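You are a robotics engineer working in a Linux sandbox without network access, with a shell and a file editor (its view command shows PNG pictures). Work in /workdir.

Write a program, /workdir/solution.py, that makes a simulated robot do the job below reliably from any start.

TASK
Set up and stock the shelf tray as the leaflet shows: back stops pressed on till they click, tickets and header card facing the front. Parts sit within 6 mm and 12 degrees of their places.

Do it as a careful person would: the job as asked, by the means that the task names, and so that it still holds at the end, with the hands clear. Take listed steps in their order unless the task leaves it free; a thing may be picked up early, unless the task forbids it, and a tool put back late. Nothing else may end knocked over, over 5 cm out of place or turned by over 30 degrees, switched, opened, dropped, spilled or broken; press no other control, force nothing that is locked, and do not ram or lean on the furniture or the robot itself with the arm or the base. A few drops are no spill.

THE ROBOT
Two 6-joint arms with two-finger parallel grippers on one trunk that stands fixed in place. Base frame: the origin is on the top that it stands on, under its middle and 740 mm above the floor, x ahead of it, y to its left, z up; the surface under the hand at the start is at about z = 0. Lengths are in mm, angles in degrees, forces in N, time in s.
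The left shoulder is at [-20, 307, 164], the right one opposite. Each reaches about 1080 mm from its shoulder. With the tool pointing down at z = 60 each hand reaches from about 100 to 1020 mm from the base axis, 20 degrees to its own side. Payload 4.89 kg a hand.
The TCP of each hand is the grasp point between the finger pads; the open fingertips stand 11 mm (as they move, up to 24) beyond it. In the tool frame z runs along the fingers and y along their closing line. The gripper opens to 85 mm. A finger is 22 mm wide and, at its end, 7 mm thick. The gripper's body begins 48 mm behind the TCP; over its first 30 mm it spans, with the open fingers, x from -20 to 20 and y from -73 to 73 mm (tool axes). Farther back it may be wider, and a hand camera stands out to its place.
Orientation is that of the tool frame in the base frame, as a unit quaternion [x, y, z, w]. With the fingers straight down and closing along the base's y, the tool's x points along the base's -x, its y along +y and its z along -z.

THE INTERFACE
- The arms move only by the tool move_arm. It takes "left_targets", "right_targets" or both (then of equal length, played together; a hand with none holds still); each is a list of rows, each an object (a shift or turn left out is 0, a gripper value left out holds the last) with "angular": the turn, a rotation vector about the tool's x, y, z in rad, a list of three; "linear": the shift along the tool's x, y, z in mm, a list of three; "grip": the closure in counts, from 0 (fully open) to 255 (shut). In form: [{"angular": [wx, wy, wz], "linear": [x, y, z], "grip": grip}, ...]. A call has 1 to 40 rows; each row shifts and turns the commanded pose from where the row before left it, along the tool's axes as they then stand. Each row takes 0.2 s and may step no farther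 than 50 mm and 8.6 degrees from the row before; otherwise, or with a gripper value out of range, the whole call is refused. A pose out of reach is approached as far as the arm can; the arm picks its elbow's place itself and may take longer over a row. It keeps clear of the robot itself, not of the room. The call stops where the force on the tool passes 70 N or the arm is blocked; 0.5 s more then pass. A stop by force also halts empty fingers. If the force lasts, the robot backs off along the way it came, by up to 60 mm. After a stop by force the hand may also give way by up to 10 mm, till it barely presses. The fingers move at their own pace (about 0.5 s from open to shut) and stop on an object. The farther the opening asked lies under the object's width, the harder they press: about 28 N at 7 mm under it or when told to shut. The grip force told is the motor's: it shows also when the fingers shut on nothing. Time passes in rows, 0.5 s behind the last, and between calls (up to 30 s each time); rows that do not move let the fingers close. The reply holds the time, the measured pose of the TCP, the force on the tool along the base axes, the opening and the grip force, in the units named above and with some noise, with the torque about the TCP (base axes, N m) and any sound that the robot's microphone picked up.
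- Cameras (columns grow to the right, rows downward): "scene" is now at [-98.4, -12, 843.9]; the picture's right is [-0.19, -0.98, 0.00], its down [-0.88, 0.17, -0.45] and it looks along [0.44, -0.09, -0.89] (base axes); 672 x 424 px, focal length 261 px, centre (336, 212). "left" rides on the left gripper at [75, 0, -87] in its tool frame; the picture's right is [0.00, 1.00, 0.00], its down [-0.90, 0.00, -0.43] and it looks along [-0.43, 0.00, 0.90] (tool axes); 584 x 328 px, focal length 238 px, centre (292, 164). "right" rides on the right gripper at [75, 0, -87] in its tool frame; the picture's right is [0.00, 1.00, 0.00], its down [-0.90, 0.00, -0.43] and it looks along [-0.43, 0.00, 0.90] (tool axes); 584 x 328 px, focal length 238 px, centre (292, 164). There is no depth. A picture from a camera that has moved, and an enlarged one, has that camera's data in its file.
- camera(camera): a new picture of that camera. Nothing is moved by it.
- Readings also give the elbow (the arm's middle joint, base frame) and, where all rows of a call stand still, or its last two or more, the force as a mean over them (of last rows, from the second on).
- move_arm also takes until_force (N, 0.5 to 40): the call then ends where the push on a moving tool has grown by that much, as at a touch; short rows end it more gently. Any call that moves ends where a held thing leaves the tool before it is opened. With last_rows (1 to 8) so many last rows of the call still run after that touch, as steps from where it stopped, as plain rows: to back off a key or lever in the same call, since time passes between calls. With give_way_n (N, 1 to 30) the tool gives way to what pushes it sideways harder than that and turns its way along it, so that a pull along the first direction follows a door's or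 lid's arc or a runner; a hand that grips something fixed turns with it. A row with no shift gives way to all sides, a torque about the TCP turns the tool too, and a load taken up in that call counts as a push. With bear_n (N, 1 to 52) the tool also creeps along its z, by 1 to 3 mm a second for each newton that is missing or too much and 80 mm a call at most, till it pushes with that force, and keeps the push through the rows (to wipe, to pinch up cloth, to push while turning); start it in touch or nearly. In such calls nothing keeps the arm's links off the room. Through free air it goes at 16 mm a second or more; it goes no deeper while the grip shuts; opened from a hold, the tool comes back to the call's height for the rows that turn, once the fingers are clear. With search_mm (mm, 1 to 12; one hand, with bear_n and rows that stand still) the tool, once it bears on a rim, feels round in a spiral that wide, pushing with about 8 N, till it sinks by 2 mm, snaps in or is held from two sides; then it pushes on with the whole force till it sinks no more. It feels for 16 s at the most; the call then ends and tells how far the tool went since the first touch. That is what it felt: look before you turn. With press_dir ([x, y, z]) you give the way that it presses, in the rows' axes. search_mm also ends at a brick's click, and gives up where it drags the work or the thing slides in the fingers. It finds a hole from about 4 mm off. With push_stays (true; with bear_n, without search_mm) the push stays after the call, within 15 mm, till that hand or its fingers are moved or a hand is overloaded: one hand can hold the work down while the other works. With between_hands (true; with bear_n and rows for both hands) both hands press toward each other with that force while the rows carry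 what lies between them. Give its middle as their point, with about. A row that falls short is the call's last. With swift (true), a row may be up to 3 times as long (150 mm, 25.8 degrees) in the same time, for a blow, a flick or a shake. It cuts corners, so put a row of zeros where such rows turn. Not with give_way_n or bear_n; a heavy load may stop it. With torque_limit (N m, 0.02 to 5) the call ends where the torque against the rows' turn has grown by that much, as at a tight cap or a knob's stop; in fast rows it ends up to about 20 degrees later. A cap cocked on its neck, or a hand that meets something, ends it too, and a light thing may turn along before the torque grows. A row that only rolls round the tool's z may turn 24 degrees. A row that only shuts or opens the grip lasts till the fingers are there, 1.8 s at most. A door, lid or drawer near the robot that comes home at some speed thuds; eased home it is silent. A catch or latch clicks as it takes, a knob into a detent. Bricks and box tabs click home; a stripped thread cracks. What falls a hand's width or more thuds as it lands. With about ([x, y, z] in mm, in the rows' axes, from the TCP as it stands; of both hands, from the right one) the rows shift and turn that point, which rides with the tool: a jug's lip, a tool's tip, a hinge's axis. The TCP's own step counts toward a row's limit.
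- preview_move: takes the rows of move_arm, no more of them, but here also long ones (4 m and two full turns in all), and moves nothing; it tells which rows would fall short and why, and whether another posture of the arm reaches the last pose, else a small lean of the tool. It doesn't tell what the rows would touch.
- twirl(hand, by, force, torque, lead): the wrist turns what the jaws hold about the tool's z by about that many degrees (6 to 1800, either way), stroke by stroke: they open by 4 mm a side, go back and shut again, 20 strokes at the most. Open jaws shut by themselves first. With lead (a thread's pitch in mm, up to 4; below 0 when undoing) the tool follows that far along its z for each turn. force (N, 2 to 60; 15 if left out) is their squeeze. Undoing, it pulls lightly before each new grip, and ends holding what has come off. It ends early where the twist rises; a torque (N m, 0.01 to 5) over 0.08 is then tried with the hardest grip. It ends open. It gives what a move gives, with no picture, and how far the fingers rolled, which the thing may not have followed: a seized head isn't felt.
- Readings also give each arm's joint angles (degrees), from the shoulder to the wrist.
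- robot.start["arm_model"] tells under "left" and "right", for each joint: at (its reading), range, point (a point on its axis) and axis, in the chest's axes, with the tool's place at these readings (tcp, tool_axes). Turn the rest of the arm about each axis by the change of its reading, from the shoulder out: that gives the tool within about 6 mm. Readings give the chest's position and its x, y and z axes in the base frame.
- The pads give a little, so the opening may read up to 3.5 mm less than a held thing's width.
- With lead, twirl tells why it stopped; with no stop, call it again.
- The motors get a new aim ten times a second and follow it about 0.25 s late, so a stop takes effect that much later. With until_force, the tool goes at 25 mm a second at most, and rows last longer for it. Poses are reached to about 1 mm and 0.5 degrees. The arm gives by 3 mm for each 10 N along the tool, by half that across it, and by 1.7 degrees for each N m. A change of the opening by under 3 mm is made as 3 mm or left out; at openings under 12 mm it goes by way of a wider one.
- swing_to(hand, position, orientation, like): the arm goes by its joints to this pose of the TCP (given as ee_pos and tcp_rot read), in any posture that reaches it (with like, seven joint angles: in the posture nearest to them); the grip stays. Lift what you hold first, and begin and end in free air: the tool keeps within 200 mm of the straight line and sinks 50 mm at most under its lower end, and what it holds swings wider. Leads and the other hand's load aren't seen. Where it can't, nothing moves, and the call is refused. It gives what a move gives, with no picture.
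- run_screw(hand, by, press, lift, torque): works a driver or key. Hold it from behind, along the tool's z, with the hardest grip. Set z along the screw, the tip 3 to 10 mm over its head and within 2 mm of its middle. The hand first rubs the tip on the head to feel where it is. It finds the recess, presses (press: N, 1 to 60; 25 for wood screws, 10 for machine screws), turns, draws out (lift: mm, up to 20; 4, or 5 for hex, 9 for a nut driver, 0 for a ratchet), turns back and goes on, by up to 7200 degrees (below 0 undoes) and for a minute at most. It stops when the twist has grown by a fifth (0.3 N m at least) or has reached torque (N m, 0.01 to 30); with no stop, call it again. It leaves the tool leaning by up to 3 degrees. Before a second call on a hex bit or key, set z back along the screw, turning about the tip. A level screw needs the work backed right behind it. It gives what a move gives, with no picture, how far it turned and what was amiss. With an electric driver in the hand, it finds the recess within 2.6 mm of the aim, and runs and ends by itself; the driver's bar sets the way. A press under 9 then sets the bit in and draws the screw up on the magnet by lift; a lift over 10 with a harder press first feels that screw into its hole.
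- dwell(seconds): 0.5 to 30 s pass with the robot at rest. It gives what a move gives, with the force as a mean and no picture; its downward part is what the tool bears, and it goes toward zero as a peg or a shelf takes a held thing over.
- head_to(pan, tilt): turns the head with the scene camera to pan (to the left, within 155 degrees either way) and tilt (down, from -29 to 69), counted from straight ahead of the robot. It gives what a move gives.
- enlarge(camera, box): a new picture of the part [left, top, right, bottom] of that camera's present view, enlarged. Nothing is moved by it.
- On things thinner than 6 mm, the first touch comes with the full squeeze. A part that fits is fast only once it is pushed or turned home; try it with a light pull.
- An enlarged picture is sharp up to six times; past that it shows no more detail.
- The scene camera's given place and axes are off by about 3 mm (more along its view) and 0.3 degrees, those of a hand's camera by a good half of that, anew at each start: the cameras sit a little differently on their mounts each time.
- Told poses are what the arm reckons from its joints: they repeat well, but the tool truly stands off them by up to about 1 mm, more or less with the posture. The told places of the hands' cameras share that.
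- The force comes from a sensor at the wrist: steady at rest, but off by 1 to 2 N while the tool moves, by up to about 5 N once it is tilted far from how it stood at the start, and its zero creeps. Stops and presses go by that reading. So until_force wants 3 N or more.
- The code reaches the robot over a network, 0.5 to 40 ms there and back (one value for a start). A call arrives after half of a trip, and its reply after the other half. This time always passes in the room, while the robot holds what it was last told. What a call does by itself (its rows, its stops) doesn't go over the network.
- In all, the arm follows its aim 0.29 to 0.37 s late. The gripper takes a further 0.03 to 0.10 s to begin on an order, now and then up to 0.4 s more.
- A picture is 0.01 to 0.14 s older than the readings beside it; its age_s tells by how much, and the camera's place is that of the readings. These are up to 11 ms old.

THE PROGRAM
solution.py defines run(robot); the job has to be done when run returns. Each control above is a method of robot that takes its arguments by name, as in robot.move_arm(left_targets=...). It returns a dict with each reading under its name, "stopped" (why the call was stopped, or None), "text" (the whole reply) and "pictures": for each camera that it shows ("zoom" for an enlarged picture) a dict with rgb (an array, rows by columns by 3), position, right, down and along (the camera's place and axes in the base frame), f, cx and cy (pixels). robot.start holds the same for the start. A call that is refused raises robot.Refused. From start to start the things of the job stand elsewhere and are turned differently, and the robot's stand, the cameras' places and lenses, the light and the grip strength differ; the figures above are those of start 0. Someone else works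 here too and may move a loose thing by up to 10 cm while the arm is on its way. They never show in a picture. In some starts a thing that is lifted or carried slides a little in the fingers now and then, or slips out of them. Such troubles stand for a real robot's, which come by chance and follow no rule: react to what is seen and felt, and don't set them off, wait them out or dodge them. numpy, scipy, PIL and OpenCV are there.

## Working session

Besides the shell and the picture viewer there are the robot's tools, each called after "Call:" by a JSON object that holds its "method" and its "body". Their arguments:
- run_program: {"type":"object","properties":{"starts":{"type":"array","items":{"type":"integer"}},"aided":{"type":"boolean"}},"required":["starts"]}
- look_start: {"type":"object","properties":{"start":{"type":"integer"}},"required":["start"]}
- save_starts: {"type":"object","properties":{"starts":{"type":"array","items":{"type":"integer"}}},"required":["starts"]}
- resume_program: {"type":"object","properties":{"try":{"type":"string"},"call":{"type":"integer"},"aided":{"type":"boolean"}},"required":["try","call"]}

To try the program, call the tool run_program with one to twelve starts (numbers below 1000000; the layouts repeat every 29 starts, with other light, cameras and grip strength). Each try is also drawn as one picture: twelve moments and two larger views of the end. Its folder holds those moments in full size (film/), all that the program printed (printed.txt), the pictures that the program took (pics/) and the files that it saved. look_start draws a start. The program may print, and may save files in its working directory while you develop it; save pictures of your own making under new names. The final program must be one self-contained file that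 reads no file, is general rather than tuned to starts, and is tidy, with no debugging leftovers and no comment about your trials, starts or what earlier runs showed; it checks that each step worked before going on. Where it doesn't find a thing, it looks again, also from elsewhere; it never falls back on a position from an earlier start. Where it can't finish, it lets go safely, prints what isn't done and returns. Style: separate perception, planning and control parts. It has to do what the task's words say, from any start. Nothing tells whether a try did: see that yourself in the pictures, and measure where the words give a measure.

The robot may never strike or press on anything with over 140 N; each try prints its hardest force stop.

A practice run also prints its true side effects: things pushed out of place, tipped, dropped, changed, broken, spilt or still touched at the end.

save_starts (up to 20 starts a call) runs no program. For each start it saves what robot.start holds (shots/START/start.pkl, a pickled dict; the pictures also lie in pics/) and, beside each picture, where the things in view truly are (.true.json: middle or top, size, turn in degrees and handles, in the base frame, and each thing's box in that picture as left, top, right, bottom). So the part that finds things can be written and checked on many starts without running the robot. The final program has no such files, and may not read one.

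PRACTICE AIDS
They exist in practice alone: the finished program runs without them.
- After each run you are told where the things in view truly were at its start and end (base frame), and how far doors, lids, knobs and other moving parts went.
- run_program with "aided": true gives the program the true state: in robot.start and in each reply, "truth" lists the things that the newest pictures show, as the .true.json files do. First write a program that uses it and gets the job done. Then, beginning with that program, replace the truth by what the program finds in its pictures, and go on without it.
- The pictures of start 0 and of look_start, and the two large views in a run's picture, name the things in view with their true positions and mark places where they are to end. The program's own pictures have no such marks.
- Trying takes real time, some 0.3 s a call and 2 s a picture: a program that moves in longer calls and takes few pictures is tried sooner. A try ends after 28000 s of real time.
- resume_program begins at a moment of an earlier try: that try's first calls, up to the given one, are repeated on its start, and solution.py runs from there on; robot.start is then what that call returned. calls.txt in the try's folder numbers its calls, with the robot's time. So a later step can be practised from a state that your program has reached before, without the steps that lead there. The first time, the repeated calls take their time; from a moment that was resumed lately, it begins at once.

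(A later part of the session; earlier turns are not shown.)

```bash
cd /workdir/dev; cat src/b_kit.py src/b_world.py src/f_grasp.py
```

```text
# =====================================================================================
# THE KIT, as the leaflet draws it. A part's frame lies in its middle, with x along its
# length and z up; its front looks along -y. Other things have theirs on the underside.
# =====================================================================================

COLOURS = ("purple", "green", "red")        # of the lanes, left to right, seen from the front
LANE = 74.1                                 # from one lane to the next
PLATE_TOP, HOLDER_TOP = 12.0, 8.0


class Shape:
    """A rigid body: boxes for clearances and sight, an outline for fitting to pictures."""

    def __init__(self, spans, bodies=None, lines=(), spacing=3.0):
        self.boxes = spans if isinstance(spans, Boxes) else Boxes.spanning(*spans)
        self.bodies = self.boxes.corners() if bodies is None else np.array(bodies, float)
        self.outline = Outline(self.bodies, spacing, lines)
        self.corners = self.bodies.reshape(-1, 3)
        self.size = np.ptp(self.corners, axis=0)


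@dataclass(eq=False)
class Kind:
    name: str
    shape: Shape
    colours: tuple                          # that it comes in
    rests: tuple = (frame(),)               # ways to stay on the bare table
    has_front: bool = False
    slots: tuple = ()

    @property
    def height(self):
        return self.shape.size[2]


@dataclass(eq=False)
class Slot:
    """A place for a part on the plate or in a holder."""
    kind: Kind
    floor: np.ndarray
    rim: float                              # how far what takes the part stands above the floor
    colour: str = None

    @property
    def seat(self):
        return self.floor @ shift(z=self.kind.height / 2)

    def takes(self, kind):
        """Whether such a part can wait here: a ticket stands in any shallow slot."""
        return kind is self.kind or kind is TICKET and self.rim < TICKET.height / 2


def centred(length, depth, height):
    return (-length / 2, length / 2, -depth / 2, depth / 2, -height / 2, height / 2)


def footed(length, depth, height):
    return (-length / 2, length / 2, -depth / 2, depth / 2, 0, height)


FLAT = (shift(z=2) @ turn(X, 90),)
STOP = Kind("back stop", Shape([(-17, 17, -10, 10, -36, -20.2), (-21.8, 21.8, -3.8, 3.8, -20, 35.8)], spacing=2),
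            ("orange",), (shift(z=36), shift(z=7.8) @ turn(X, 96)))
DIVIDER = Kind("divider", Shape(
    [(-60, 60, -2, 2, -27.5, 12.5), (-52, 52, -2, 2, 12, 20), (-45, 45, -2, 2, 12, 27.5)],
    [[(s * x, y, z) for s in (-1, 1) for y in (-2, 2) for x, z in ((60, -27.5), (60, 12.5), (45, 27.5))]]),
    ("grey",), FLAT)
FENCE = Kind("fence", Shape([centred(226, 4, 36)]), ("grey",), FLAT)
CARTON = Kind("carton", Shape([centred(58, 42, 88)]), COLOURS,
              (shift(z=44), shift(z=21) @ turn(X, 90), shift(z=29) @ turn(Y, 90)))
TICKET = Kind("ticket", Shape([centred(50, 4, 32)], spacing=2), COLOURS, FLAT, True)
HEADER = Kind("header card", Shape([centred(200, 4, 130)]), ("teal",), FLAT + (shift(z=2) @ turn(X, -90),), True)
PARTS = (STOP, DIVIDER, FENCE, CARTON, TICKET, HEADER)


def slot_walls(slot, play, wall):
    """The block round a slot."""
    length, depth = slot.kind.shape.size[:2] + 2 * (np.array(play) + wall)
    return Boxes.spanning(footed(length, depth, slot.rim)).at(slot.floor)


def plate_kind():
    """The plate. Its slots are in the order of the leaflet's steps."""
    def row(kind, y, rim, lanes=(0,), degrees=0):
        return [Slot(kind, shift(k * LANE, y, PLATE_TOP) @ turn(Z, degrees), rim, colour)
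                for k, colour in zip(lanes, itertools.cycle(kind.colours))]

    slots = (row(STOP, 0.6, 8, (-1, 0, 1)) + row(DIVIDER, 8.5, 12, (-1.5, -0.5, 0.5, 1.5), 90) + row(FENCE, -62, 12)
             + row(CARTON, -33, 0, (-1, 0, 1)) + row(TICKET, -85.6, 8, (-1, 0, 1)) + row(HEADER, 84, 24))
    boxes, lines = [Boxes.spanning(footed(270, 190, PLATE_TOP))], []
    for slot in slots:
        if slot.kind is STOP:
            boxes.append(Boxes.spanning(footed(23.8, 9.8, 7.5)).at(slot.floor))
        elif slot.kind is not CARTON:
            wall, mouth = (4, 4.1) if slot.kind is HEADER else (3, 3.7)
            boxes.append(slot_walls(slot, (0.5, 0.5), wall))
            half = slot.kind.shape.size[0] / 2 + 0.5
            lines += [(*apply(slot.floor, [(-half, y, slot.rim), (half, y, slot.rim)]), Z, Z) for y in (-mouth, mouth)]
    return Kind("plate", Shape(Boxes.joined(boxes), lines=lines, spacing=4.0), ("grey",), slots=slots)


def holder_kind(kind, length, depth, rim, places):
    slots = [Slot(kind, shift(x, y, HOLDER_TOP), rim) for x, y in places]
    boxes = [Boxes.spanning(footed(length, depth, HOLDER_TOP))] + [slot_walls(slot, (3, 1.2), 4.2) for slot in slots]
    return Kind(f"{kind.name} holder", Shape(Boxes.joined(boxes), spacing=4.0), ("wood",), slots=slots)


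PLATE = plate_kind()
HOLDERS = (holder_kind(HEADER, 225, 60, 32, [(0, 0)]),
           holder_kind(DIVIDER, 150, 140, 12, [(0, y) for y in (-51, -17, 17, 51)]),
           holder_kind(FENCE, 250, 45, 12, [(0, 0)]),
           holder_kind(TICKET, 230, 40, 12, [(x, 0) for x in (-75, 0, 75)]))
LEAFLET = Kind("leaflet", Shape(Boxes.spanning(centred(420, 5, 326)).at(shift(z=133) @ turn(X, -36))), ("grey",))
STOCK_BOX = Kind("stock box", Shape([footed(110, 65, 75)]), ("yellow",))


@dataclass(eq=False)
class Thing:
    kind: Kind
    colour: str
    pose: np.ndarray = field(default_factory=frame)
    carrier: "Thing" = None                 # the plate or holder that it sits in
    slot: Slot = None
    found: bool = False                     # whether its pose is known
    doubtful: bool = False                  # whether it has to be looked at before it goes into the tray
    hold: "Hold" = None                     # while it is in a hand

    @property
    def name(self):
        return f"{self.colour} {self.kind.name}" if len(self.kind.colours) > 1 else self.kind.name

    @property
    def boxes(self):
        return self.kind.shape.boxes.at(self.pose)

    @property
    def position(self):
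        return self.pose[:3, 3]


@dataclass
class Spot:
    """Somewhere for a part to rest."""
    pose: np.ndarray
    carrier: Thing = None
    slot: Slot = None


def whole_kit():
    """All that belongs on the table, what is easiest to find first."""
    kit = [Thing(kind, colour) for kind in (LEAFLET, STOCK_BOX, STOCK_BOX, PLATE, HOLDERS[0], CARTON, *HOLDERS[1:],
                                            STOP, STOP, STOP) for colour in kind.colours]
    return kit + [Thing(slot.kind, None, slot.seat, holder, slot, doubtful=slot.kind.has_front)
                  for holder in kit if holder.kind in HOLDERS for slot in holder.kind.slots]


class World:
    """What is known about the things on the table."""

    def __init__(self, table):
        self.table = table                  # its spans in x and y
        self.kit = whole_kit()
        self.plate = next(thing for thing in self.kit if thing.kind is PLATE)

    @property
    def things(self):
        return [thing for thing in self.kit if thing.found]

    @property
    def missing(self):
        return [thing for thing in self.kit if not (thing.found or thing.carrier or thing.hold)]

    @property
    def loose_parts(self):
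        return [thing for thing in self.kit if thing.kind in PARTS and (thing.found or thing.hold) and not self.in_place(thing)]

    def in_place(self, part):
        """Whether a part sits in the tray as the leaflet shows."""
        if part.carrier is not self.plate or part.colour != part.slot.colour or part.doubtful:
            return False
        offsets = [difference(seat, part.pose) for seat in self.seats(part.slot)]
        return any(distance < 4 and degrees < 7 for distance, degrees in offsets)

    def seats(self, slot):
        """The right poses for a part in a slot of the plate."""
        return [self.plate.pose @ slot.seat @ flip for flip in FLIPS[:1 if slot.kind.has_front else 2]]

    def open_slots(self, slots):
        return [slot for slot in slots if not any(part.slot is slot and self.in_place(part) for part in self.kit)]

    def riders(self, carrier):
        return [thing for thing in self.kit if thing.carrier is carrier]

    def sitting_in(self, slot):
        return next((thing for thing in self.kit if thing.slot is slot), None)

    def move(self, thing, pose):
        for rider in self.riders(thing):
            rider.pose, rider.found = pose @ inverse(thing.pose) @ rider.pose, True
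        thing.pose, thing.found = pose, True

    def lose(self, thing):
        for lost in [thing] + self.riders(thing):
            lost.found = False

    def obstacles(self, *without):
        return Boxes.joined([MAST_FOOT] + [thing.boxes for thing in self.things if thing not in without])

    def room(self):
        """The table's top, and the walls that may stand behind it and to its left."""
        (_, far), (_, left) = self.table
        return Boxes.spanning((-2000, 2000, -2000, 2000, -100, 0), (-2000, 2000, left + 35, 2000, 0, 2000),
                              (far - 8, 2000, -2000, 2000, 0, 2000))


# =====================================================================================
# PLANNING. A part goes to its place in one carry, or by way of a spot where it is taken anew.
# =====================================================================================

TRAVEL_MARGIN = 18.0        # between the hand with its load and the room, on the way
TRAVEL_HEIGHT = 100.0       # of their lowest point, on the way
GRASP_MARGIN = 1.0          # between the fingers and the neighbours of what they take
SWEEPS = (1, 1, 0.7, 0.4, 0.4, 0.25)        # how much of the arm each joint moves
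PAD = np.array([(x, 0.0, -z) for x in np.arange(-10.5, 11) for z in np.arange(0.5, 30)])    # from the fingertips


@dataclass(eq=False)
class Grasp:
    tool: np.ndarray        # in the part's frame
    width: float
    opening: float          # of the fingers on their way to the part
    cost: float
    final: bool = False     # fit for putting the part into the tray
    low: bool = False       # the fingertips go down to what the part lies on

    @property
    def squeeze(self):
        """The opening to ask for: thin parts are held by their faces with all force, others gently."""
        return 0.0 if self.width < 10 else self.width - 3.5

    @property
    def release(self):
        return max(self.width + 6, 14)


def way_out(tool):
    """The steepest way up that runs along the pads."""
    return unit(Z - tool[2, 1] * tool[:3, 1])


def along(way, distance):
    return shift(*(way * distance))


def both_signs(values):
    return sorted({sign * value for value in values for sign in (-1, 1)})


def pinches(spot, closing, approach, width, cost, **flags):
    """The grasps whose fingertips end at the spot, coming along the approach."""
    for axis, (play, more) in itertools.product((closing, -closing), ((13, 0), (7, 3))):
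        tool = frame(np.column_stack([np.cross(axis, approach), axis, approach]), spot)
        yield Grasp(tool @ shift(z=-fingertip(width)), width, min(max(width + play, 13), OPEN), cost + more, **flags)


# Closing axis, depth of the fingertips, offsets across, leans, cost, fit for the tray.
GRASP_STYLES = {
    STOP: [(Y, 28, (0,), (0, 15), 0, True), (Y, 28, (0,), (30, 45, 60), 2, False),
           (X, 28, (0,), (0, 20, 40, 60), 3, False)],
    DIVIDER: [(Y, 24, (14, 24, 34), (0, 15, 30), 0, True)],
    FENCE: [(Y, 18, (0,), (0, 15, 30), 0, True), (Y, 18, (LANE,), (0, 15), 5, True)],
    CARTON: [(Y, 13.5, (0,), (0,), 0, True), (Y, 24, (0, 14), (0, 20, 40), 1, False),
             (X, 24, (0, 8), (0, 20, 40), 2, False)],
    TICKET: [(X, 16, (0,), (0, 10, 20, 30, 40, 50, 60), 0, True)],
    HEADER: [(Y, 28, (0,), (0, 15, 30), 0, True)],
}


@functools.lru_cache(maxsize=None)
def top_grasps(kind):
    """Grasps on a part's top end."""
    grasps = []
    for closing, depth, offsets, leans, cost, final in GRASP_STYLES[kind]:
        width = 8.0 if kind is STOP and closing is Y else kind.shape.size @ closing
        for offset, lean in itertools.product(both_signs(offsets), both_signs(leans)):
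            approach = apply(turn(closing, lean), -Z)
            height = kind.height / 2 - depth + 8 + 5.5 * abs(np.sin(np.radians(lean)))
            spot = offset * np.cross(closing, Z) + height * Z + 8 * approach
            grasps += pinches(spot, closing, approach, width,
                              cost + abs(lean) / 8 + (abs(offset) - offsets[0]) / 5, final=final)
    return grasps


def pinch_on(boxes, tips, closing):
    """Pads with their tips at this pose: the area that they would hold, its width, and where its middle lies."""
    points = np.abs(boxes.local(apply(tips, PAD))) * (1 - closing)
    met = (points <= boxes.halves[:, None]).all(2)
    if not met.any():
        return 0, 0, 0
    ends = boxes[met.any(1)].corners() @ closing
    outermost = (ends.min(1) < ends.min() + 1, ends.max(1) > ends.max() - 1)
    return min(met[met.any(1)][rows].any(0).sum() for rows in outermost), np.ptp(ends), (ends.min() + ends.max()) / 2


def low_grasps(part):
    """Grasps on a part that lies anyhow: the pads' leading edge goes down beside it."""
    shape, up = part.kind.shape, part.pose[2, :3]
    for closing in (axis for axis in (X, Y, Z) if abs(up @ axis) < 0.87 and shape.size @ axis < 75):
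        down = -unit(up - (up @ closing) * closing)
        level = np.cross(closing, down)
        for offset, lean in itertools.product(both_signs((0, 0.25, 0.5)), both_signs((0, 25, 45, 60))):
            ray = offset * (shape.corners @ level).max() * level + np.arange(-130, 130, 0.25)[:, None] * down
            ray = ray[shape.boxes.distance(ray) < 0.01]
            approach = apply(turn(closing, lean), down)
            axes = np.column_stack([np.cross(closing, approach), closing, approach])
            if not len(ray) or approach @ up > -0.42:
                continue
            room = (apply(part.pose, ray[0])[2] - GRASP_MARGIN - 0.1) / -(down @ up)
            for depth in sorted({min(depth, room) for depth in (20, 9, 4.5, 2.9)}):
                spot = ray[0] + depth * down - 11 * np.sign(np.round(axes[:, 0] @ down, 3)) * axes[:, 0]
                area, width, middle = pinch_on(shape.boxes, frame(axes, spot), closing)
                if area >= 7:
                    cost = 3 + abs(lean) / 25 + 3 * abs(offset) + 12 / np.sqrt(area)
                    yield from pinches(spot + middle * closing, closing, approach, width, cost, low=depth < 5 or room < 20)


def grasps_on(part):
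    """The grasps that come from above, cheapest first."""
    grasps = [grasp for grasp in top_grasps(part.kind) if (part.pose @ grasp.tool)[2, 2] < -0.45]
    if part.pose[2, 2] < 0.98:
        grasps += low_grasps(part)
    return sorted(grasps, key=lambda grasp: grasp.cost)


def share(one, other):
    """Whether two hands can come to these grasps and leave them, each while the other holds on."""
    return all(gripper(one.opening).at(one.tool @ shift(z=-a)).clearance(gripper(other.opening).at(other.tool @ shift(z=-b))) > 6
               for a, b in ((0, 0), (0, 25), (0, 50), (25, 0), (50, 0)))


def loaded(part, grasp):
    """The hand's boxes with the part in it."""
    return Boxes.joined([gripper(grasp.width), part.kind.shape.boxes.at(inverse(grasp.tool))])


def lying_ways(kind):
    """The poses in which a part stays on the bare table, with each of its like faces down."""
    return [rest @ flip for rest in kind.rests for flip in (frame(), turn(Z, 180))]
```

```bash
cd /workdir/dev; cat src/f_plan.py
```

```text
def slack(posture, hand, obstacles, margin):
    """By how much an arm keeps clear of the room and of itself; below zero it doesn't."""
    if posture is None:
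        return -99.0
    links, hand = posture.links, hand.at(posture.tool)
    root = links[posture.ROOT]
    return min(hand.clearance(obstacles, margin + 30) - margin, posture.hull[posture.BEYOND].clearance(obstacles) - 8,
               root.clearance(links[posture.WRIST]) - 30, root.clearance(hand) - 15,
               links[posture.FOREARM].clearance(hand) - 15, TRUNK.clearance(hand) - 18, TRUNK.clearance(posture.hull) - 8)


def slack_between(posture, hand, neighbour, far_hand=OPEN_HAND):
    """The same for the other arm."""
    hand, far_hand = hand.at(posture.tool), far_hand.at(neighbour.tool)
    return min(neighbour.hull.clearance(posture.hull), neighbour.hull.clearance(hand),
               posture.hull.clearance(far_hand), hand.clearance(far_hand, 60) - 10) - 15


def upright(side, pan, roll=0):
    """The posture in which an arm waits."""
    return Posture(side, (pan, 0, 30, 30, 90, roll))


def swing(a, b):
    """The postures from one to another, with all joints moving together."""
    count = int(np.ceil(np.abs(a.joints - b.joints) @ SWEEPS / 2)) + 1
    return [Posture(a.side, joints) for joints in np.linspace(a.joints, b.joints, count + 1)]


@dataclass
class Reach:
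    """A hand on a part, with a clear way to it, and the other arm's rests that leave that way clear."""
    side: str
    grasp: Grasp
    tool: np.ndarray
    rests: list
    cost: float


@dataclass
class Carry:
    part: Thing
    spot: Spot
    pick: Reach
    put: Reach
    cost: float
    meeting: np.ndarray = None      # the part's pose as it goes from one hand to the other


@contextlib.contextmanager
def supposed(part, spot):
    """For planning ahead, takes a part as set down at a spot."""
    before = dict(vars(part))
    vars(part).update(vars(spot), found=True, doubtful=False, hold=None)
    yield
    vars(part).update(before)


def cheapest(carries):
    return min(filter(None, carries), key=lambda carry: carry.cost, default=None)


def suits(grasp, spot):
    """Whether a part can be set down there from above in this grasp."""
    tool = spot.pose @ grasp.tool
    return tool[2, 2] < -0.42 and abs(tool[2, 1]) < 0.15 and (grasp.final or not spot.slot or spot.carrier.kind is not PLATE)


class Planner:
    """Chooses hands, grasps and ways, for the world and the arms as they now stand."""

    def __init__(self, world, postures, barred=()):
        self.world, self.barred = world, barred
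        self.random = np.random.default_rng(0)
        self.pans = {side: self.pan_span(postures[side]) for side in SIDES}
        self.rests = {side: self.rest_postures(side) for side in SIDES}

    def obstacles(self, *without):
        return Boxes.joined([self.world.room(), self.world.obstacles(*without)])

    def pan_span(self, posture):
        """How far an arm can pan before its shoulder meets something."""
        obstacles, now = self.world.obstacles(), posture.joints[0]

        def room(pan):
            return upright(posture.side, pan).links[Posture.SHOULDER].clearance(obstacles)

        least = min(3.0, room(now) - 0.01)
        return [list(itertools.takewhile(lambda pan: room(pan) >= least, np.arange(now, 170 * way, way)))[-1]
                for way in (-1, 1)]

    def rest_postures(self, side):
        low, high = self.pans[side]
        pans = sorted(set(np.clip((-135, -90, -45, 0, 40), low, high).round()))
        postures, obstacles = [upright(side, pan) for pan in pans], self.obstacles()
        return [posture for posture in postures if slack(posture, OPEN_HAND, obstacles, 30) > 5]

    def rests_beside(self, postures, hand):
        """The other arm's rests that leave room for these postures."""
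        return [rest for rest in self.rests[other(postures[0].side)]
                if all(slack_between(posture, hand, rest) >= 0 for posture in postures)]

    def reaching(self, side, tool):
        """The posture for a pose that the arm can get to, or None."""
        posture, (low, high) = Posture.reaching(side, tool), self.pans[side]
        barred = any(side == failed and max(difference(tool, pose)) < 25 for failed, pose in self.barred)
        return posture if posture and low - 1 <= posture.joints[0] <= high + 1 and not barred else None

    def outlook(self, side, point, height, degrees):
        """A pose, with the tool at this height and turned about so far, from which the hand's camera sees a point."""
        obstacles, sight = self.obstacles(), CAMERA_MOUNT[:3, 2]
        aimed = CAMERA_MOUNT[:3, 3] + sight * (height - CAMERA_MOUNT[2, 3]) / sight[2]
        steps = itertools.product(both_signs((0, 1, 2, 3)), both_signs((0, 1, 2, 3)), both_signs((0, 1, 2)), (0, 1, 2))
        for x, y, turns, up in sorted(steps, key=np.linalg.norm):
            tool = (shift(point[0] + x * height / 6, point[1] + y * height / 6, up * 40)
                    @ turn(Z, degrees + 20 * turns) @ DOWN @ shift(*-aimed))
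            posture = self.reaching(side, tool)
            if slack(posture, OPEN_HAND, obstacles, TRAVEL_MARGIN + 5) >= 0 and self.rests_beside([posture], OPEN_HAND):
                return posture
        return None

    def reach(self, side, part, pose, grasp, gap):
        """How a hand with this opening comes down to the part at this pose, or None."""
        tool, obstacles = pose @ grasp.tool, self.obstacles(part)
        postures = [self.reaching(side, along(way_out(tool), up) @ tool) for up in (0, 104, 20, 45, 70)]
        if None in postures:
            return None
        least = slack(postures[0], gripper(grasp.width), obstacles, GRASP_MARGIN)
        obstacles = Boxes.joined([obstacles, part.kind.shape.boxes.at(pose)])
        for posture in postures:
            least = least if least < 0 else min(least, slack(posture, gripper(gap), obstacles, GRASP_MARGIN))
        rests = least >= 0 and self.rests_beside(postures[:2], gripper(gap))
        if not rests:
            return None
        distance = np.linalg.norm(tool[:2, 3] - base_of(side)[:2])
        return Reach(side, grasp, tool, rests, 4 / (1 + least) + max(0, distance - 750) / 80
                     + (postures[0].joints[5] / 170) ** 4 + 2 * (1 - len(rests) / len(self.rests[other(side)])))

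    def picks(self, part):
        """The grasps on a part where it is, and a function that tells the reaches for one of them."""
        pose, hold = part.pose, part.hold
        if hold:
            return [hold.grasp], lambda grasp: [Reach(hold.side, grasp, pose @ grasp.tool, [], 0)]

        @functools.lru_cache(maxsize=None)
        def reaches(grasp):
            return list(filter(None, (self.reach(side, part, pose, grasp, grasp.opening) for side in SIDES)))

        return grasps_on(part), reaches

    def vacant(self, part, spot):
        """Whether no stray part lies in the way down to a spot."""
        strays = Boxes.joined(thing.boxes for thing in self.world.things
                              if thing.kind in PARTS and thing is not part and not self.world.in_place(thing))
        return all(part.kind.shape.boxes.at(shift(z=up) @ spot.pose).clearance(strays) > 0 for up in (0, part.kind.height))

    def puts(self, part, side, grasp, spots):
        for spot in spots:
            put = suits(grasp, spot) and self.vacant(part, spot) and self.reach(side, part, spot.pose, grasp, grasp.release)
            if put:
                # A ticket is set in with the camera over the tray's front, where no carton hides the plate.
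                put.cost += 2 * (spot.carrier is self.world.plate and part.kind is TICKET and grasp.tool[1, 0] > 0)
                yield spot, put

    def direct(self, part, picks, spots):
        """The cheapest carry in one hand."""
        (grasps, reaches), carries = picks, []
        for grasp in [grasp for grasp in grasps if suits(grasp, spots[0])]:
            if any(grasp.cost > carry.cost - 1 for carry in carries) or len(carries) > 7:
                break
            carries += [Carry(part, spot, pick, put, grasp.cost + pick.cost + put.cost
                              + difference(part.pose, spot.pose)[1] / 180)
                        for pick in reaches(grasp) for spot, put in self.puts(part, pick.side, grasp, spots)]
        return cheapest(carries)

    def handed_over(self, part, picks, spots):
        """The cheapest carry in which one hand takes the part from the other."""
        grasps, reaches = picks
        starts = list(itertools.islice(itertools.chain.from_iterable(map(reaches, grasps)), 80))
        ends = [end for grasp in top_grasps(part.kind) if starts and grasp.final and grasp.opening > grasp.width + 10
                for side in SIDES for end in self.puts(part, side, grasp, spots)]
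        carries = [Carry(part, spot, pick, put, 10 + pick.grasp.cost + pick.cost + put.grasp.cost + put.cost)
                   for pick in starts for spot, put in ends if put.side != pick.side]
        apart = (carry for carry in sorted(carries, key=lambda carry: carry.cost) if share(carry.pick.grasp, carry.put.grasp))
        for carry in itertools.islice(apart, 25):
            carry.meeting = self.meeting(carry)
            if carry.meeting is not None:
                return carry
        return None

    def meeting(self, carry):
        """A pose in mid-air at which both hands can hold the part, or None."""
        reaches = carry.pick, carry.put
        left, right = (reach.grasp.tool for reach in sorted(reaches, key=lambda reach: reach.side))
        apart = unit(right[:3, 2] - left[:3, 2])
        ahead = unit(np.cross(left[:3, 2] + right[:3, 2] + 0.01 * left[:3, 0], apart))
        level, obstacles = inverse(frame(np.column_stack([ahead, apart, np.cross(ahead, apart)]))), self.obstacles(carry.part)
        for pitch, yaw, y, x in itertools.product((0, 30, 60), (0, 25, -25), (0, 150, -150, 300, -300), (380, 280, 480)):
            pose = shift(x, y, 300) @ turn(Z, yaw) @ turn(Y, -pitch) @ level
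            postures = [[self.reaching(reach.side, pose @ reach.grasp.tool @ shift(z=-back)) for back in (0, 60, 120)]
                        for reach in reaches]
            if (all(slack(posture, loaded(carry.part, reach.grasp), obstacles, 30) >= 0
                    for reach, way in zip(reaches, postures) for posture in way)
                    and postures[0][0].hull.clearance(postures[1][0].hull) > 25
                    and all(self.rests_beside(way[::2], OPEN_HAND) for way in postures)):
                return pose
        return None

    def free_points(self, part):
        """Open points on the table, the roomiest near the part first; most of them within reach of both hands."""
        (near, _), (right, left) = self.world.table
        size = part.kind.shape.size.max()
        points = table_grid(((near + 150, 600), (right + 150, left - 150)), 30, 10).reshape(-1, 3)
        room = np.minimum(self.world.obstacles(part).distance(points), 110 + size / 4)
        nearer, farther = np.sort([np.linalg.norm((points - base_of(side))[:, :2], axis=1) for side in SIDES], 0)
        worth = room - 0.15 * np.linalg.norm(points - part.position, axis=1) + 0.6 * np.minimum(nearer, 380)
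        chosen = []
        for i in np.argsort(-worth):
            if (room[i] > 16 + size / 2 and nearer[i] > 250 and (len(chosen) < 3 or farther[i] < 820)
                    and all(np.linalg.norm(points[i, :2] - point) > 80 for point in chosen)):
                chosen.append(points[i, :2])
        return chosen[:9]

    def way_stations(self, part, standing):
        """Groups of like spots where the part can stand, or lie, till it is taken anew."""
        if standing and part.kind not in (STOP, CARTON):
            return [[Spot(holder.pose @ slot.floor @ shift(z=part.kind.height / 2) @ turn(Z, flip), holder, slot)]
                    for holder in self.world.things if holder.kind in HOLDERS for slot in holder.kind.slots
                    if slot.takes(part.kind) and self.world.sitting_in(slot) in (None, part) for flip in (0, 180)]
        rests = part.kind.rests[:1] if standing else [max(lying_ways(part.kind), key=lambda rest: rest[2, :3] @ part.pose[2, :3])]
        return [[Spot(shift(*point) @ turn(Z, degrees + flip) @ rest) for flip in ((0, 180) if standing else (0,))]
                for point in self.free_points(part) for degrees in range(0, 180 if standing else 360, 60) for rest in rests]

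    def next_carry(self, slots):
        """The cheapest carry towards one of these slots, by as few way stations as can be."""
        parts = [part for part in self.world.kit if part.hold] or self.world.loose_parts
        pairs = [(part, slot) for slot in (slots if len(slots[0].kind.colours) > 1 else slots[:1])
                 for part in parts if (part.kind, part.colour) == (slot.kind, slot.colour)]
        direct = {pair: self.plan(*pair, 0) for pair in pairs}
        roundabout = filter(None, (self.plan(*pair) for pair in pairs if not direct[pair]))
        if slots[0].kind is CARTON:
            # A carton in the tray may stand in a shoulder's way, so those that change hands are fetched first.
            carry = next(roundabout, None) or cheapest(direct.values())
        else:
            carry = cheapest(direct.values()) or next(roundabout, None)
        if carry:
            carry.put.rests = self.open_rests(carry)
        return carry

    def open_rests(self, carry):
        """Those rests of the idle arm from which it still gets to the most parts after this carry."""
        with supposed(carry.part, carry.spot):
            busy, obstacles = Posture.reaching(carry.put.side, carry.put.tool), self.world.obstacles()
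            rests = [rest for rest in carry.put.rests if rest.links[Posture.SHOULDER].clearance(obstacles) > 2]
            spans = [tuple(np.round(self.pan_span(rest), -1)) for rest in rests]
            if len(set(spans)) < 2:
                return rests or carry.put.rests
            counts = {}
            for span, rest in dict(zip(spans, rests)).items():
                later = Planner(self.world, {busy.side: busy, rest.side: rest})
                counts[span] = sum(any(map(reaches, grasps)) for grasps, reaches in map(later.picks, self.world.loose_parts))
        return [rest for rest, span in zip(rests, spans) if counts[span] == max(counts.values())]

    def plan(self, part, slot, stops=2):
        """The next carry towards a slot of the plate, by at most so many way stations."""
        plate, picks = self.world.plate, self.picks(part)
        spots = [Spot(seat, plate, slot) for seat in self.world.seats(slot)]
        carry = not part.doubtful and self.direct(part, picks, spots)
        if carry or not stops:
            return carry or None
        return (self.detour(part, slot, self.direct, picks, True, 0)
                or not part.doubtful and self.handed_over(part, picks, spots)
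                or self.detour(part, slot, self.handed_over, picks, True, 0)
                or stops > 1 and self.detour(part, slot, self.direct, picks, False, 1) or None)

    def detour(self, part, slot, means, picks, standing, stops):
        """The best carry to a way station from which the part can go on."""
        options = []
        for spots in self.way_stations(part, standing):
            first = means(part, picks, spots)
            if first:
                with supposed(part, first.spot):
                    second = self.plan(part, slot, stops)
                if second:
                    first.cost += second.cost
                    options.append(first)
            if len(options) >= 3:
                break
        return cheapest(options)

    def set_down(self, part):
        """A carry of a held part to any spot where it stays."""
        stations = self.way_stations(part, True) + self.way_stations(part, False)
        return next(filter(None, (self.direct(part, self.picks(part), spots) for spots in stations)), None)

    def route(self, start, goal, hand, neighbour, far_hand, *without):
        """Legs of tool poses from one posture to another, or None."""
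        obstacles, corners = self.obstacles(*without), hand.corners().reshape(-1, 3)
        low, high = self.pans[start.side]

        def room(posture):
            own = slack(posture, hand, obstacles, TRAVEL_MARGIN)
            return own if posture is None else min(own, slack_between(posture, hand, neighbour, far_hand))

        def in_the_open(posture):
            return (posture is not None and low - 2 <= posture.joints[0] <= high + 2
                    and apply(posture.tool, corners)[:, 2].min() >= TRAVEL_HEIGHT and room(posture) >= -4)

        def clear(postures):
            return all(in_the_open(postures[i]) for i in self.random.permutation(len(postures)))

        def rises(end):
            """Ways up from an end that come out into the open: straight, or else bent towards the shoulder."""
            way, least = [end], min(room(end), -TRAVEL_MARGIN) - 3
            inward = unit((base_of(end.side) - end.tool[:3, 3]) * (1, 1, 0))
            while way[-1] and (len(way) == 1 or way[-1].tool[2, 3] < 520):
                if in_the_open(way[-1]):
                    yield list(way)
                    least = -4
                up, bent = (Posture.reaching(end.side, along(step, 20) @ way[-1].tool) for step in (Z, 0.5 * Z + inward))
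                way.append(up if room(up) >= least else bent if room(bent) >= -4 else None)

        def legs(*ways):
            return [[posture.tool for posture in way] for way in ways if len(way) > 1]

        def branch(tree, via):
            """Joins a posture to the nearest end in a tree of ways; gives the ways that lead to it, or None."""
            end, ways = min(tree, key=lambda node: np.abs(node[0].joints - via.joints) @ SWEEPS + 25 * len(node[1]))
            if not clear(swing(end, via)):
                return None
            tree.append((via, ways + [swing(end, via)]))
            return tree[-1][1]

        ups, downs = list(rises(start)), list(rises(goal))
        if not ups or not downs:
            return None
        pairs = [[min(ways, key=lambda way: abs(way[-1].tool[2, 3] - height)) for ways in (ups, downs)]
                 for height in range(90, 541, 25)]
        for up, down in pairs:
            across = swing(up[-1], down[-1])
            if clear(across):
                return legs(up, across, down[::-1])
        trees = [[(way[-1], [way]) for way in ways] for ways in zip(*pairs)]
        for _ in range(400):
            up, down = pairs[self.random.integers(len(pairs))]
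            joints = up[-1].joints + (down[-1].joints - up[-1].joints) * self.random.uniform(-0.1, 1.1, 6)
            joints[:3] += self.random.normal(0, 22, 3)
            joints[3:5] = joints[1] + joints[2], 90
            via = Posture.reaching(start.side, Posture(start.side, joints).tool)
            if not in_the_open(via):
                continue
            out, back = (branch(tree, via) for tree in trees)
            if out and back:
                return legs(*out, *(way[::-1] for way in back[::-1]))
        return None
```

```bash
cd /workdir/dev; cat src/e_stock.py src/e_track.py src/g_control.py
```

```text
def paints_of(thing):
    return (thing.colour,) if thing.colour else thing.kind.colours


def loaded_skin(world, thing):
    """The skin of a thing together with what sits in it."""
    return Skin.joined([skin_of(one.kind, paints_of(one)).at(inverse(thing.pose) @ one.pose)
                        for one in world.riders(thing) + [thing]])


def refine(views, world, thing, reach):
    """Fits a thing that rests on the table or in a slot to the edges in the views."""
    degrees = min(12, np.degrees(2 * reach / thing.kind.shape.size[:2].max()))
    return fit_outline(views, thing.kind.shape, thing.pose, on_table(reach, degrees), 1.6 * reach,
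                       world.obstacles(thing), None if thing.kind is PLATE else (thing.colour,))


def best_views(views, thing, count):
    """The views that show the most of a thing, and the most sharply."""
    points = apply(thing.pose, thing.kind.shape.outline.points[::9])
    return sorted(views, key=lambda view: -view.lens.trust * (
        view.shows(points) / np.maximum(view.project(points)[1], 1)).sum())[:count]


def orient_plate(views, world, pose):
    """The plate's outline is the same either way round, but only one way do its dark slots fit."""
    def brightness(view, fit):
        rims = apply(fit.pose, [apply(slot.floor, (x, y, slot.rim)) for slot in PLATE.slots if slot.kind is FENCE
                                for x in range(-100, 101, 5) for y in (-4, 4)])
        return sample(view.tones, view.project(rims)[0][None]).mean()

    plates = [Thing(PLATE, "grey", pose @ turn(Z, degrees)) for degrees in (0, 180)]
    views = best_views(views, plates[0], 3)
    ways = [[refine([view], world, plate, 6) for view in views] for plate in plates]
    fits = max(ways, key=lambda fits: sum(fit.support - brightness(view, fit) for view, fit in zip(views, fits)))
    return max(fits, key=lambda fit: fit.support).pose


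def tell_colours(sights, parts):
    """Gives like parts their colours, each as often as the others."""
    def agreement(colours):
        return sum(Find.at(sights, skin_of(part.kind, (colour,)), part.pose).share
                   for part, colour in zip(parts, itertools.cycle(colours)))

    for part, colour in zip(parts, itertools.cycle(max(itertools.permutations(parts[0].kind.colours), key=agreement))):
        part.colour = colour


def take_stock(views, world):
    """Finds in the views what is missing of the things that stand on the table."""
    sights = [Sight(view, world) for view in views]
    for thing in world.missing:
        find = search(sights, loaded_skin(world, thing), thing.kind, world.table)
        if not find.sure:
            continue
        riders, seen_before = world.riders(thing), thing.position.any()
        if seen_before and thing.kind.slots:
            find.pose = min(find.pose, find.pose @ turn(Z, 180), key=lambda pose: difference(pose, thing.pose)[1])
        elif thing.kind is PLATE:
            find.pose = orient_plate(views, world, find.pose)
        world.move(thing, find.pose)
        if riders and not seen_before:
            tell_colours(sights, riders)
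        for sight, new in itertools.product(sights, [thing] + riders):
            sight.account_for(new)


def presence(views, world, thing):
    """How the colours in the views agree with a thing's standing where it is thought to."""
    sights = [Sight(view, world, [thing] + world.riders(thing)) for view in views]
    return Find.at(sights, loaded_skin(world, thing), thing.pose)


def anyhow(shift_by, turn_by):
    """The freedoms of a part that leans on others."""
    return np.diag([shift_by] * 3 + [turn_by] * 3)


def free_seats(world, part):
    """Wherever the part may have dropped in. A back stop sits only where it was pressed on."""
    return [Spot(carrier.pose @ slot.seat, carrier, slot) for carrier in world.things for slot in carrier.kind.slots
            if slot is part.slot or slot.kind is part.kind is not STOP and not world.sitting_in(slot)]


def search_fallen(views, world, part):
    """By its colour, the likeliest pose of a part that may lie or lean anyhow near where it last was."""
    sights, skin = [Sight(view, world, [part]) for view in views], skin_of(part.kind, (part.colour,))
    shape, spans = part.kind.shape, part.position[:2, None] + (-280, 280)
    random, size, count = np.random.default_rng(0), shape.size.max(), 20000
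    spots = np.array([spot for z in (8, 35, 70) for spot in hot_spots(sights, (part.colour,), spans, z, size, 4)])
    poses = np.tile(np.eye(4), (count, 1, 1))
    angles = random.normal(size=(count, 3)) * (999, 10 if size > 100 else 999, 999)
    poses[:, :3, :3] = Rotation.from_euler("ZYX", angles, degrees=True).as_matrix()
    poses[:, :3, 3] = random.choice(spots, count) + random.normal(0, size / 8, (count, 3))
    poses[:, 2, 3] = random.exponential(10, count) - (poses[:, 2, :3] @ shape.corners.T).min(1)
    starts = [*poses[np.argsort(-merit(sights, skin.thinned(), poses))[:40]], part.pose,
              search(sights, skin, part.kind, spans).pose] + [seat.pose for seat in free_seats(world, part)]

    def score(poses):
        sunk = np.maximum(-(poses[:, 2, :3] @ shape.corners.T + poses[:, 2, 3:]).min(1) - 1, 0)
        return merit(sights, skin, poses) - sunk * skin.area / 20

    best = climb(score, np.array(starts), anyhow(size / 16, 8), 24)[0]
    return climb(score, np.array([best @ flip for flip in FLIPS]), anyhow(size / 24, 5), 24, keep=4)[0]


def fit_part(views, world, part, pose, freedoms):
    return fit_outline(views, part.kind.shape, pose, freedoms, 5, world.obstacles(part), (part.colour,))


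def likely_poses(views, world, part):
    """Where a lost part may be, in a slot or anyhow; the poses that the most edges bear out come first."""
    near = [view for view in views if view.lens.trust == 1] or views
    fits = [fit_part(near, world, part, seat.pose, on_table(3, 2)) for seat in free_seats(world, part)]
    fits = [fit for fit in fits if fit.support > 0.4]
    fits.append(fit_part(near, world, part, search_fallen(views, world, part), anyhow(3, 3)))
    return [fit.pose for fit in sorted(fits, key=lambda fit: -fit.support * fit.count)]


def levelled(pose, like):
    """The pose with the tilt and height of another, or None if they differ much."""
    axis = np.cross(like[2, :3], pose[2, :3])
    degrees = np.degrees(np.arctan2(np.linalg.norm(axis), like[2, :3] @ pose[2, :3]))
    if degrees < 4 and abs(pose[2, 3] - like[2, 3]) < 3:
        return shift(z=like[2, 3] - pose[2, 3]) @ pose @ turn(unit(axis), degrees)
    return None


def least_moved(kind, pose, last):
    """Of the poses that look alike, the one that a part most likely took if it toppled over its foot."""
    def effort(pose):
        feet = apply(pose, -kind.height / 2 * Z) - apply(last, -kind.height / 2 * Z)
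        return np.linalg.norm(feet[:2]) + difference(pose, last)[1] / 10 - 20 * pose[2, 2]

    return min((pose @ flip for flip in FLIPS[:2 if kind in (STOP, DIVIDER) else 4]), key=effort)


def fit_fallen(views, world, part, pose):
    """Fits a part to the edges in close views: the spot where it rests, and how well they bear that out."""
    def fitted(pose, freedoms):
        return fit_part(views, world, part, pose, freedoms)

    fit = max((fitted(fitted(pose @ flip, anyhow(3, 3)).pose, anyhow(1.5, 1.5))
               for flip in (FLIPS[::2] if part.kind is DIVIDER else FLIPS[:1])), key=lambda fit: fit.support)
    seats = [seat for seat in free_seats(world, part) if difference(seat.pose, fit.pose)[0] < 6]
    levels = (levelled(fit.pose, rest @ flip) for rest in [seat.pose for seat in seats] or part.kind.rests for flip in FLIPS)
    fit = next((fitted(level, on_table(2, 2)) for level in levels if level is not None), fit)
    spot = seats[0] if seats else Spot(fit.pose)
    spot.pose = least_moved(part.kind, fit.pose, part.pose)
    return spot, fit.support


def lettered(rows):
    """Whether brightness goes up and down along a row."""
    trend = np.polynomial.polynomial.polyfit(np.arange(rows.shape[1]), rows.T, 2)
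    return (rows - np.polynomial.polynomial.polyval(np.arange(rows.shape[1]), trend)).std(1).max() > 0.045


def dark_foot(rows):
    return rows[0].mean() < rows[-1].mean() - 0.15


def pale_foot(rows):
    return rows[0].mean() > rows[-1].mean() + 0.25


# What is printed on a part: a test, the face (turned so far from the front) and the patch on it (x0, x1, z0, z1).
PRINTS = {
    TICKET: [(lettered, 0, patch) for patch in ((-20, -8, 9, 13), (8, 20, 9, 13), (-12, 12, -1, 1))],
    HEADER: [(pale_foot, 0, (x, x + 50, -12, 58)) for x in (-80, -25, 30)],
    CARTON: [(dark_foot, degrees, (-14, 14, -40, 40)) for degrees in (0, 90, 180, 270)],
}


def print_votes(view, others, kind, pose):
    """How many printed patches the view shows as they should be at this pose, less those that it shows otherwise."""
    votes = 0
    for test, degrees, (x0, x1, z0, z1) in PRINTS[kind]:
        face = pose @ turn(Z, degrees) @ shift(y=-kind.shape.size[int(degrees % 180 == 0)] / 2)
        xs, zs = np.meshgrid(np.linspace(x0, x1, 25), np.linspace(z0, z1, 7))
        points = apply(face, np.dstack([xs, 0 * xs, zs]))
        pixels, scale = view.project(points)
        corners = points[::3, ::6].reshape(-1, 3)
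        if (unit(face[:3, 3] - view.eye) @ face[:3, 1] > 0.28 and scale.max() < (x1 - x0) / 15
                and view.shows(corners, -5).all() and not others.hide(corners, view.eye).any()):
            votes += 1 if test(sample(view.tones, pixels).mean(2)) else -1
    return votes


def orient_by_print(views, world, part):
    """Turns a part's pose the way that its print speaks for; tells by how many votes, or 0 if that is open."""
    flips = {TICKET: FLIPS, HEADER: FLIPS[:2], CARTON: FLIPS[::2]}[part.kind]
    votes = [sum(print_votes(view, world.obstacles(part), part.kind, part.pose @ flip) for view in views) for flip in flips]
    part.pose = part.pose @ flips[np.argmax(votes)]
    return max(votes) - max(sorted(votes)[-2], 0) if max(votes) > 0 else 0


# =====================================================================================
# CONTROL
# =====================================================================================

class Setback(Exception):
    """A step didn't work; the job looks again and goes on from what it finds."""


def paced(poses, step, angle=7.0):
    """Row by row along a way, starting and ending softly."""
    lengths = [max(d / step, a / angle, 1e-6) for d, a in map(difference, poses, poses[1:])]
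    marks = np.concatenate([[0], np.cumsum(lengths)])
    for count in itertools.count(1):
        speeds = np.minimum(1, np.minimum(np.arange(count) + 1, count - np.arange(count)) / 3)
        if speeds.sum() >= marks[-1]:
            break
    spots = np.interp(np.cumsum(speeds) / speeds.sum() * marks[-1], marks, np.arange(len(poses)))
    starts = np.minimum(spots.astype(int), len(poses) - 2)
    return [between(poses[i], poses[i + 1], spot - i) for i, spot in zip(starts, spots)]


@dataclass(eq=False)
class Hold:
    side: str
    part: Thing
    grasp: Grasp
    pose: np.ndarray        # of the part, in the tool's frame


class Arm:
    """One arm and its gripper. Rows are steps from the commanded pose, so that is kept track of."""

    def __init__(self, robot, side, readings):
        self.robot, self.side, self.readings = robot, side, readings
        self.aim, self.hold, self.clicked = self.tool, None, False

    def reading(self, name):
        return self.readings[f"{self.side}_{name}"]

    @property
    def tool(self):
        return frame(Rotation.from_quat(self.reading("tcp_rot")).as_matrix(), self.reading("ee_pos"))

    @property
    def posture(self):
        return Posture(self.side, np.delete(self.reading("joint angles"), 2))

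    @property
    def gap(self):
        return self.reading("finger_gap")

    @property
    def hand(self):
        """The gripper's boxes with what it holds, in the tool's frame."""
        held = [self.hold.part.kind.shape.boxes.at(self.hold.pose)] if self.hold else []
        return Boxes.joined([gripper(round(self.gap))] + held)

    def grips(self, width):
        return max(width - 4, 2) < self.gap < width + 2.5 and self.reading("grasp_force") > 4

    def play(self, poses, gap=None, **options):
        """One row for each pose, with the fingers set in the last ones; tells why it was stopped."""
        steps = [inverse(a) @ b for a, b in zip([self.aim] + poses, poses)]
        rows = [{"linear": step[:3, 3].tolist(), "angular": rotation_vector(step).tolist()} for step in steps]
        if gap is not None:
            rows[-3:][0]["grip"] = int(np.clip(round(3 * (OPEN - gap)), 0, 255))
        for first in range(0, len(rows), 40):
            self.readings.update(self.robot.move_arm(**{f"{self.side}_targets": rows[first:first + 40]}, **options))
            self.clicked |= any(sound in self.readings["text"] for sound in ("snap", "click"))
            if self.readings["stopped"]:
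                break
        self.aim = self.tool if self.readings["stopped"] else poses[-1]
        if self.hold:
            self.hold.part.pose = self.tool @ self.hold.pose
            if not self.grips(self.hold.grasp.width):
                raise Setback(f"the {self.forget_hold().part.name} slipped out of the fingers")
        return self.readings["stopped"]

    def settle(self):
        """In free air the tool stands on its aim, so what lies between them is partly a wrong belief."""
        distance, degrees = difference(self.aim, self.tool)
        aim = between(self.aim, self.tool, 0.15 if degrees < 1.2 else 1.0)
        aim[:3, 3] = between(self.aim, self.tool, 1 - 0.5 / max(distance, 1.0))[:3, 3]
        self.aim = aim

    def follow(self, legs, gap=None, step=40.0):
        """Goes along the legs of a route, through free air."""
        poses = [self.aim]
        for leg in legs:
            poses += paced([poses[-1]] + leg[1:], step)
        if not legs and gap is None:
            return
        stopped = self.play(poses[1:] or poses, gap)
        missed = difference(self.tool, poses[-1])[0] > 15
        self.settle()
        if stopped or missed:
            raise Setback(f"the {self.side} arm didn't get through: {stopped or 'it fell short'}")

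    def go(self, tool, step=25.0):
        self.follow([[self.aim, tool]], step=step)

    def move_by(self, offset, step=20.0):
        self.go(shift(*offset) @ self.aim, step)

    def feel(self, tool, way, force, step=5.0):
        """Goes to the line that leads out from a pose, then along it to the pose; tells whether it met something."""
        out = (self.aim - tool)[:3, 3] @ way
        poses = paced([self.aim, along(way, out) @ tool], 10.0, 4.0)
        poses += [along(way, rest) @ tool for rest in np.linspace(out, 0, min(int(abs(out) / step), 32) + 2)[1:]]
        met = self.play(poses, until_force=force) is not None
        on_line = along(way, (self.tool - tool)[:3, 3] @ way) @ tool
        if met and max(difference(on_line, self.tool)) < 2.5:
            self.aim = on_line
        return met

    def set_gap(self, gap):
        self.play([self.aim], gap)

    def take_hold(self, part, grasp):
        """Shuts the fingers, which centres and squares the part between them."""
        off = inverse(part.pose @ grasp.tool) @ self.tool
        self.set_gap(grasp.squeeze)
        if not self.grips(grasp.width):
            raise Setback(f"the fingers didn't get hold of the {part.name}")
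        off = shift(off[0, 3], 0, off[2, 3]) @ turn(Y, np.degrees(rotation_vector(off)[1]))
        self.hold = part.hold = Hold(self.side, part, grasp, inverse(grasp.tool @ off))
        part.carrier, part.slot, part.found = None, None, False

    def forget_hold(self):
        hold, self.hold = self.hold, None
        if hold.part.hold is hold:
            hold.part.hold = None
        return hold

    def let_go(self):
        self.set_gap(self.forget_hold().grasp.release)


class Cameras:
    """Takes pictures, and knows for each what the robot itself hides."""

    def __init__(self, robot, arms):
        self.robot, self.arms = robot, arms
        self.whole = dict(robot.start["pictures"])
        self.lenses = {"scene": Lens(0.25), "left": Lens(), "right": Lens()}

    def view_of(self, name, picture):
        arms = self.arms.values()
        return View(picture, self.lenses[name], Boxes.joined([MAST_FOOT] + [arm.hand.at(arm.tool) for arm in arms]),
                    Balls.joined([MAST] + [arm.posture.links for arm in arms]))

    def take(self, name, around=None):
        """A picture, enlarged round the given points if these lie close together."""
        whole = self.whole[name]
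        size = np.array(whole["rgb"].shape[1::-1])
        if around is not None:
            pose = self.arms[name].tool @ CAMERA_MOUNT if name in SIDES else camera_pose(whole)
            local = apply(inverse(pose), np.reshape(around, (-1, 3)))
            pixels = np.clip(local[:, :2] / np.maximum(local[:, 2:], 1) * whole["f"] + size / 2, 0, size)
            span = size * np.clip((np.ptp(pixels, axis=0) / size).max(), 0.2, 1)
            if span[0] < 0.85 * size[0]:
                corner = np.clip((pixels.min(0) + pixels.max(0) - span) / 2, 0, size - span)
                box = [int(value) for value in (*corner, *(corner + span))]
                return self.view_of(name, self.robot.enlarge(camera=name, box=box)["pictures"]["zoom"])
        self.whole[name] = self.robot.camera(camera=name)["pictures"][name]
        view = self.view_of(name, self.whole[name])
        view.balance()
        return view
```

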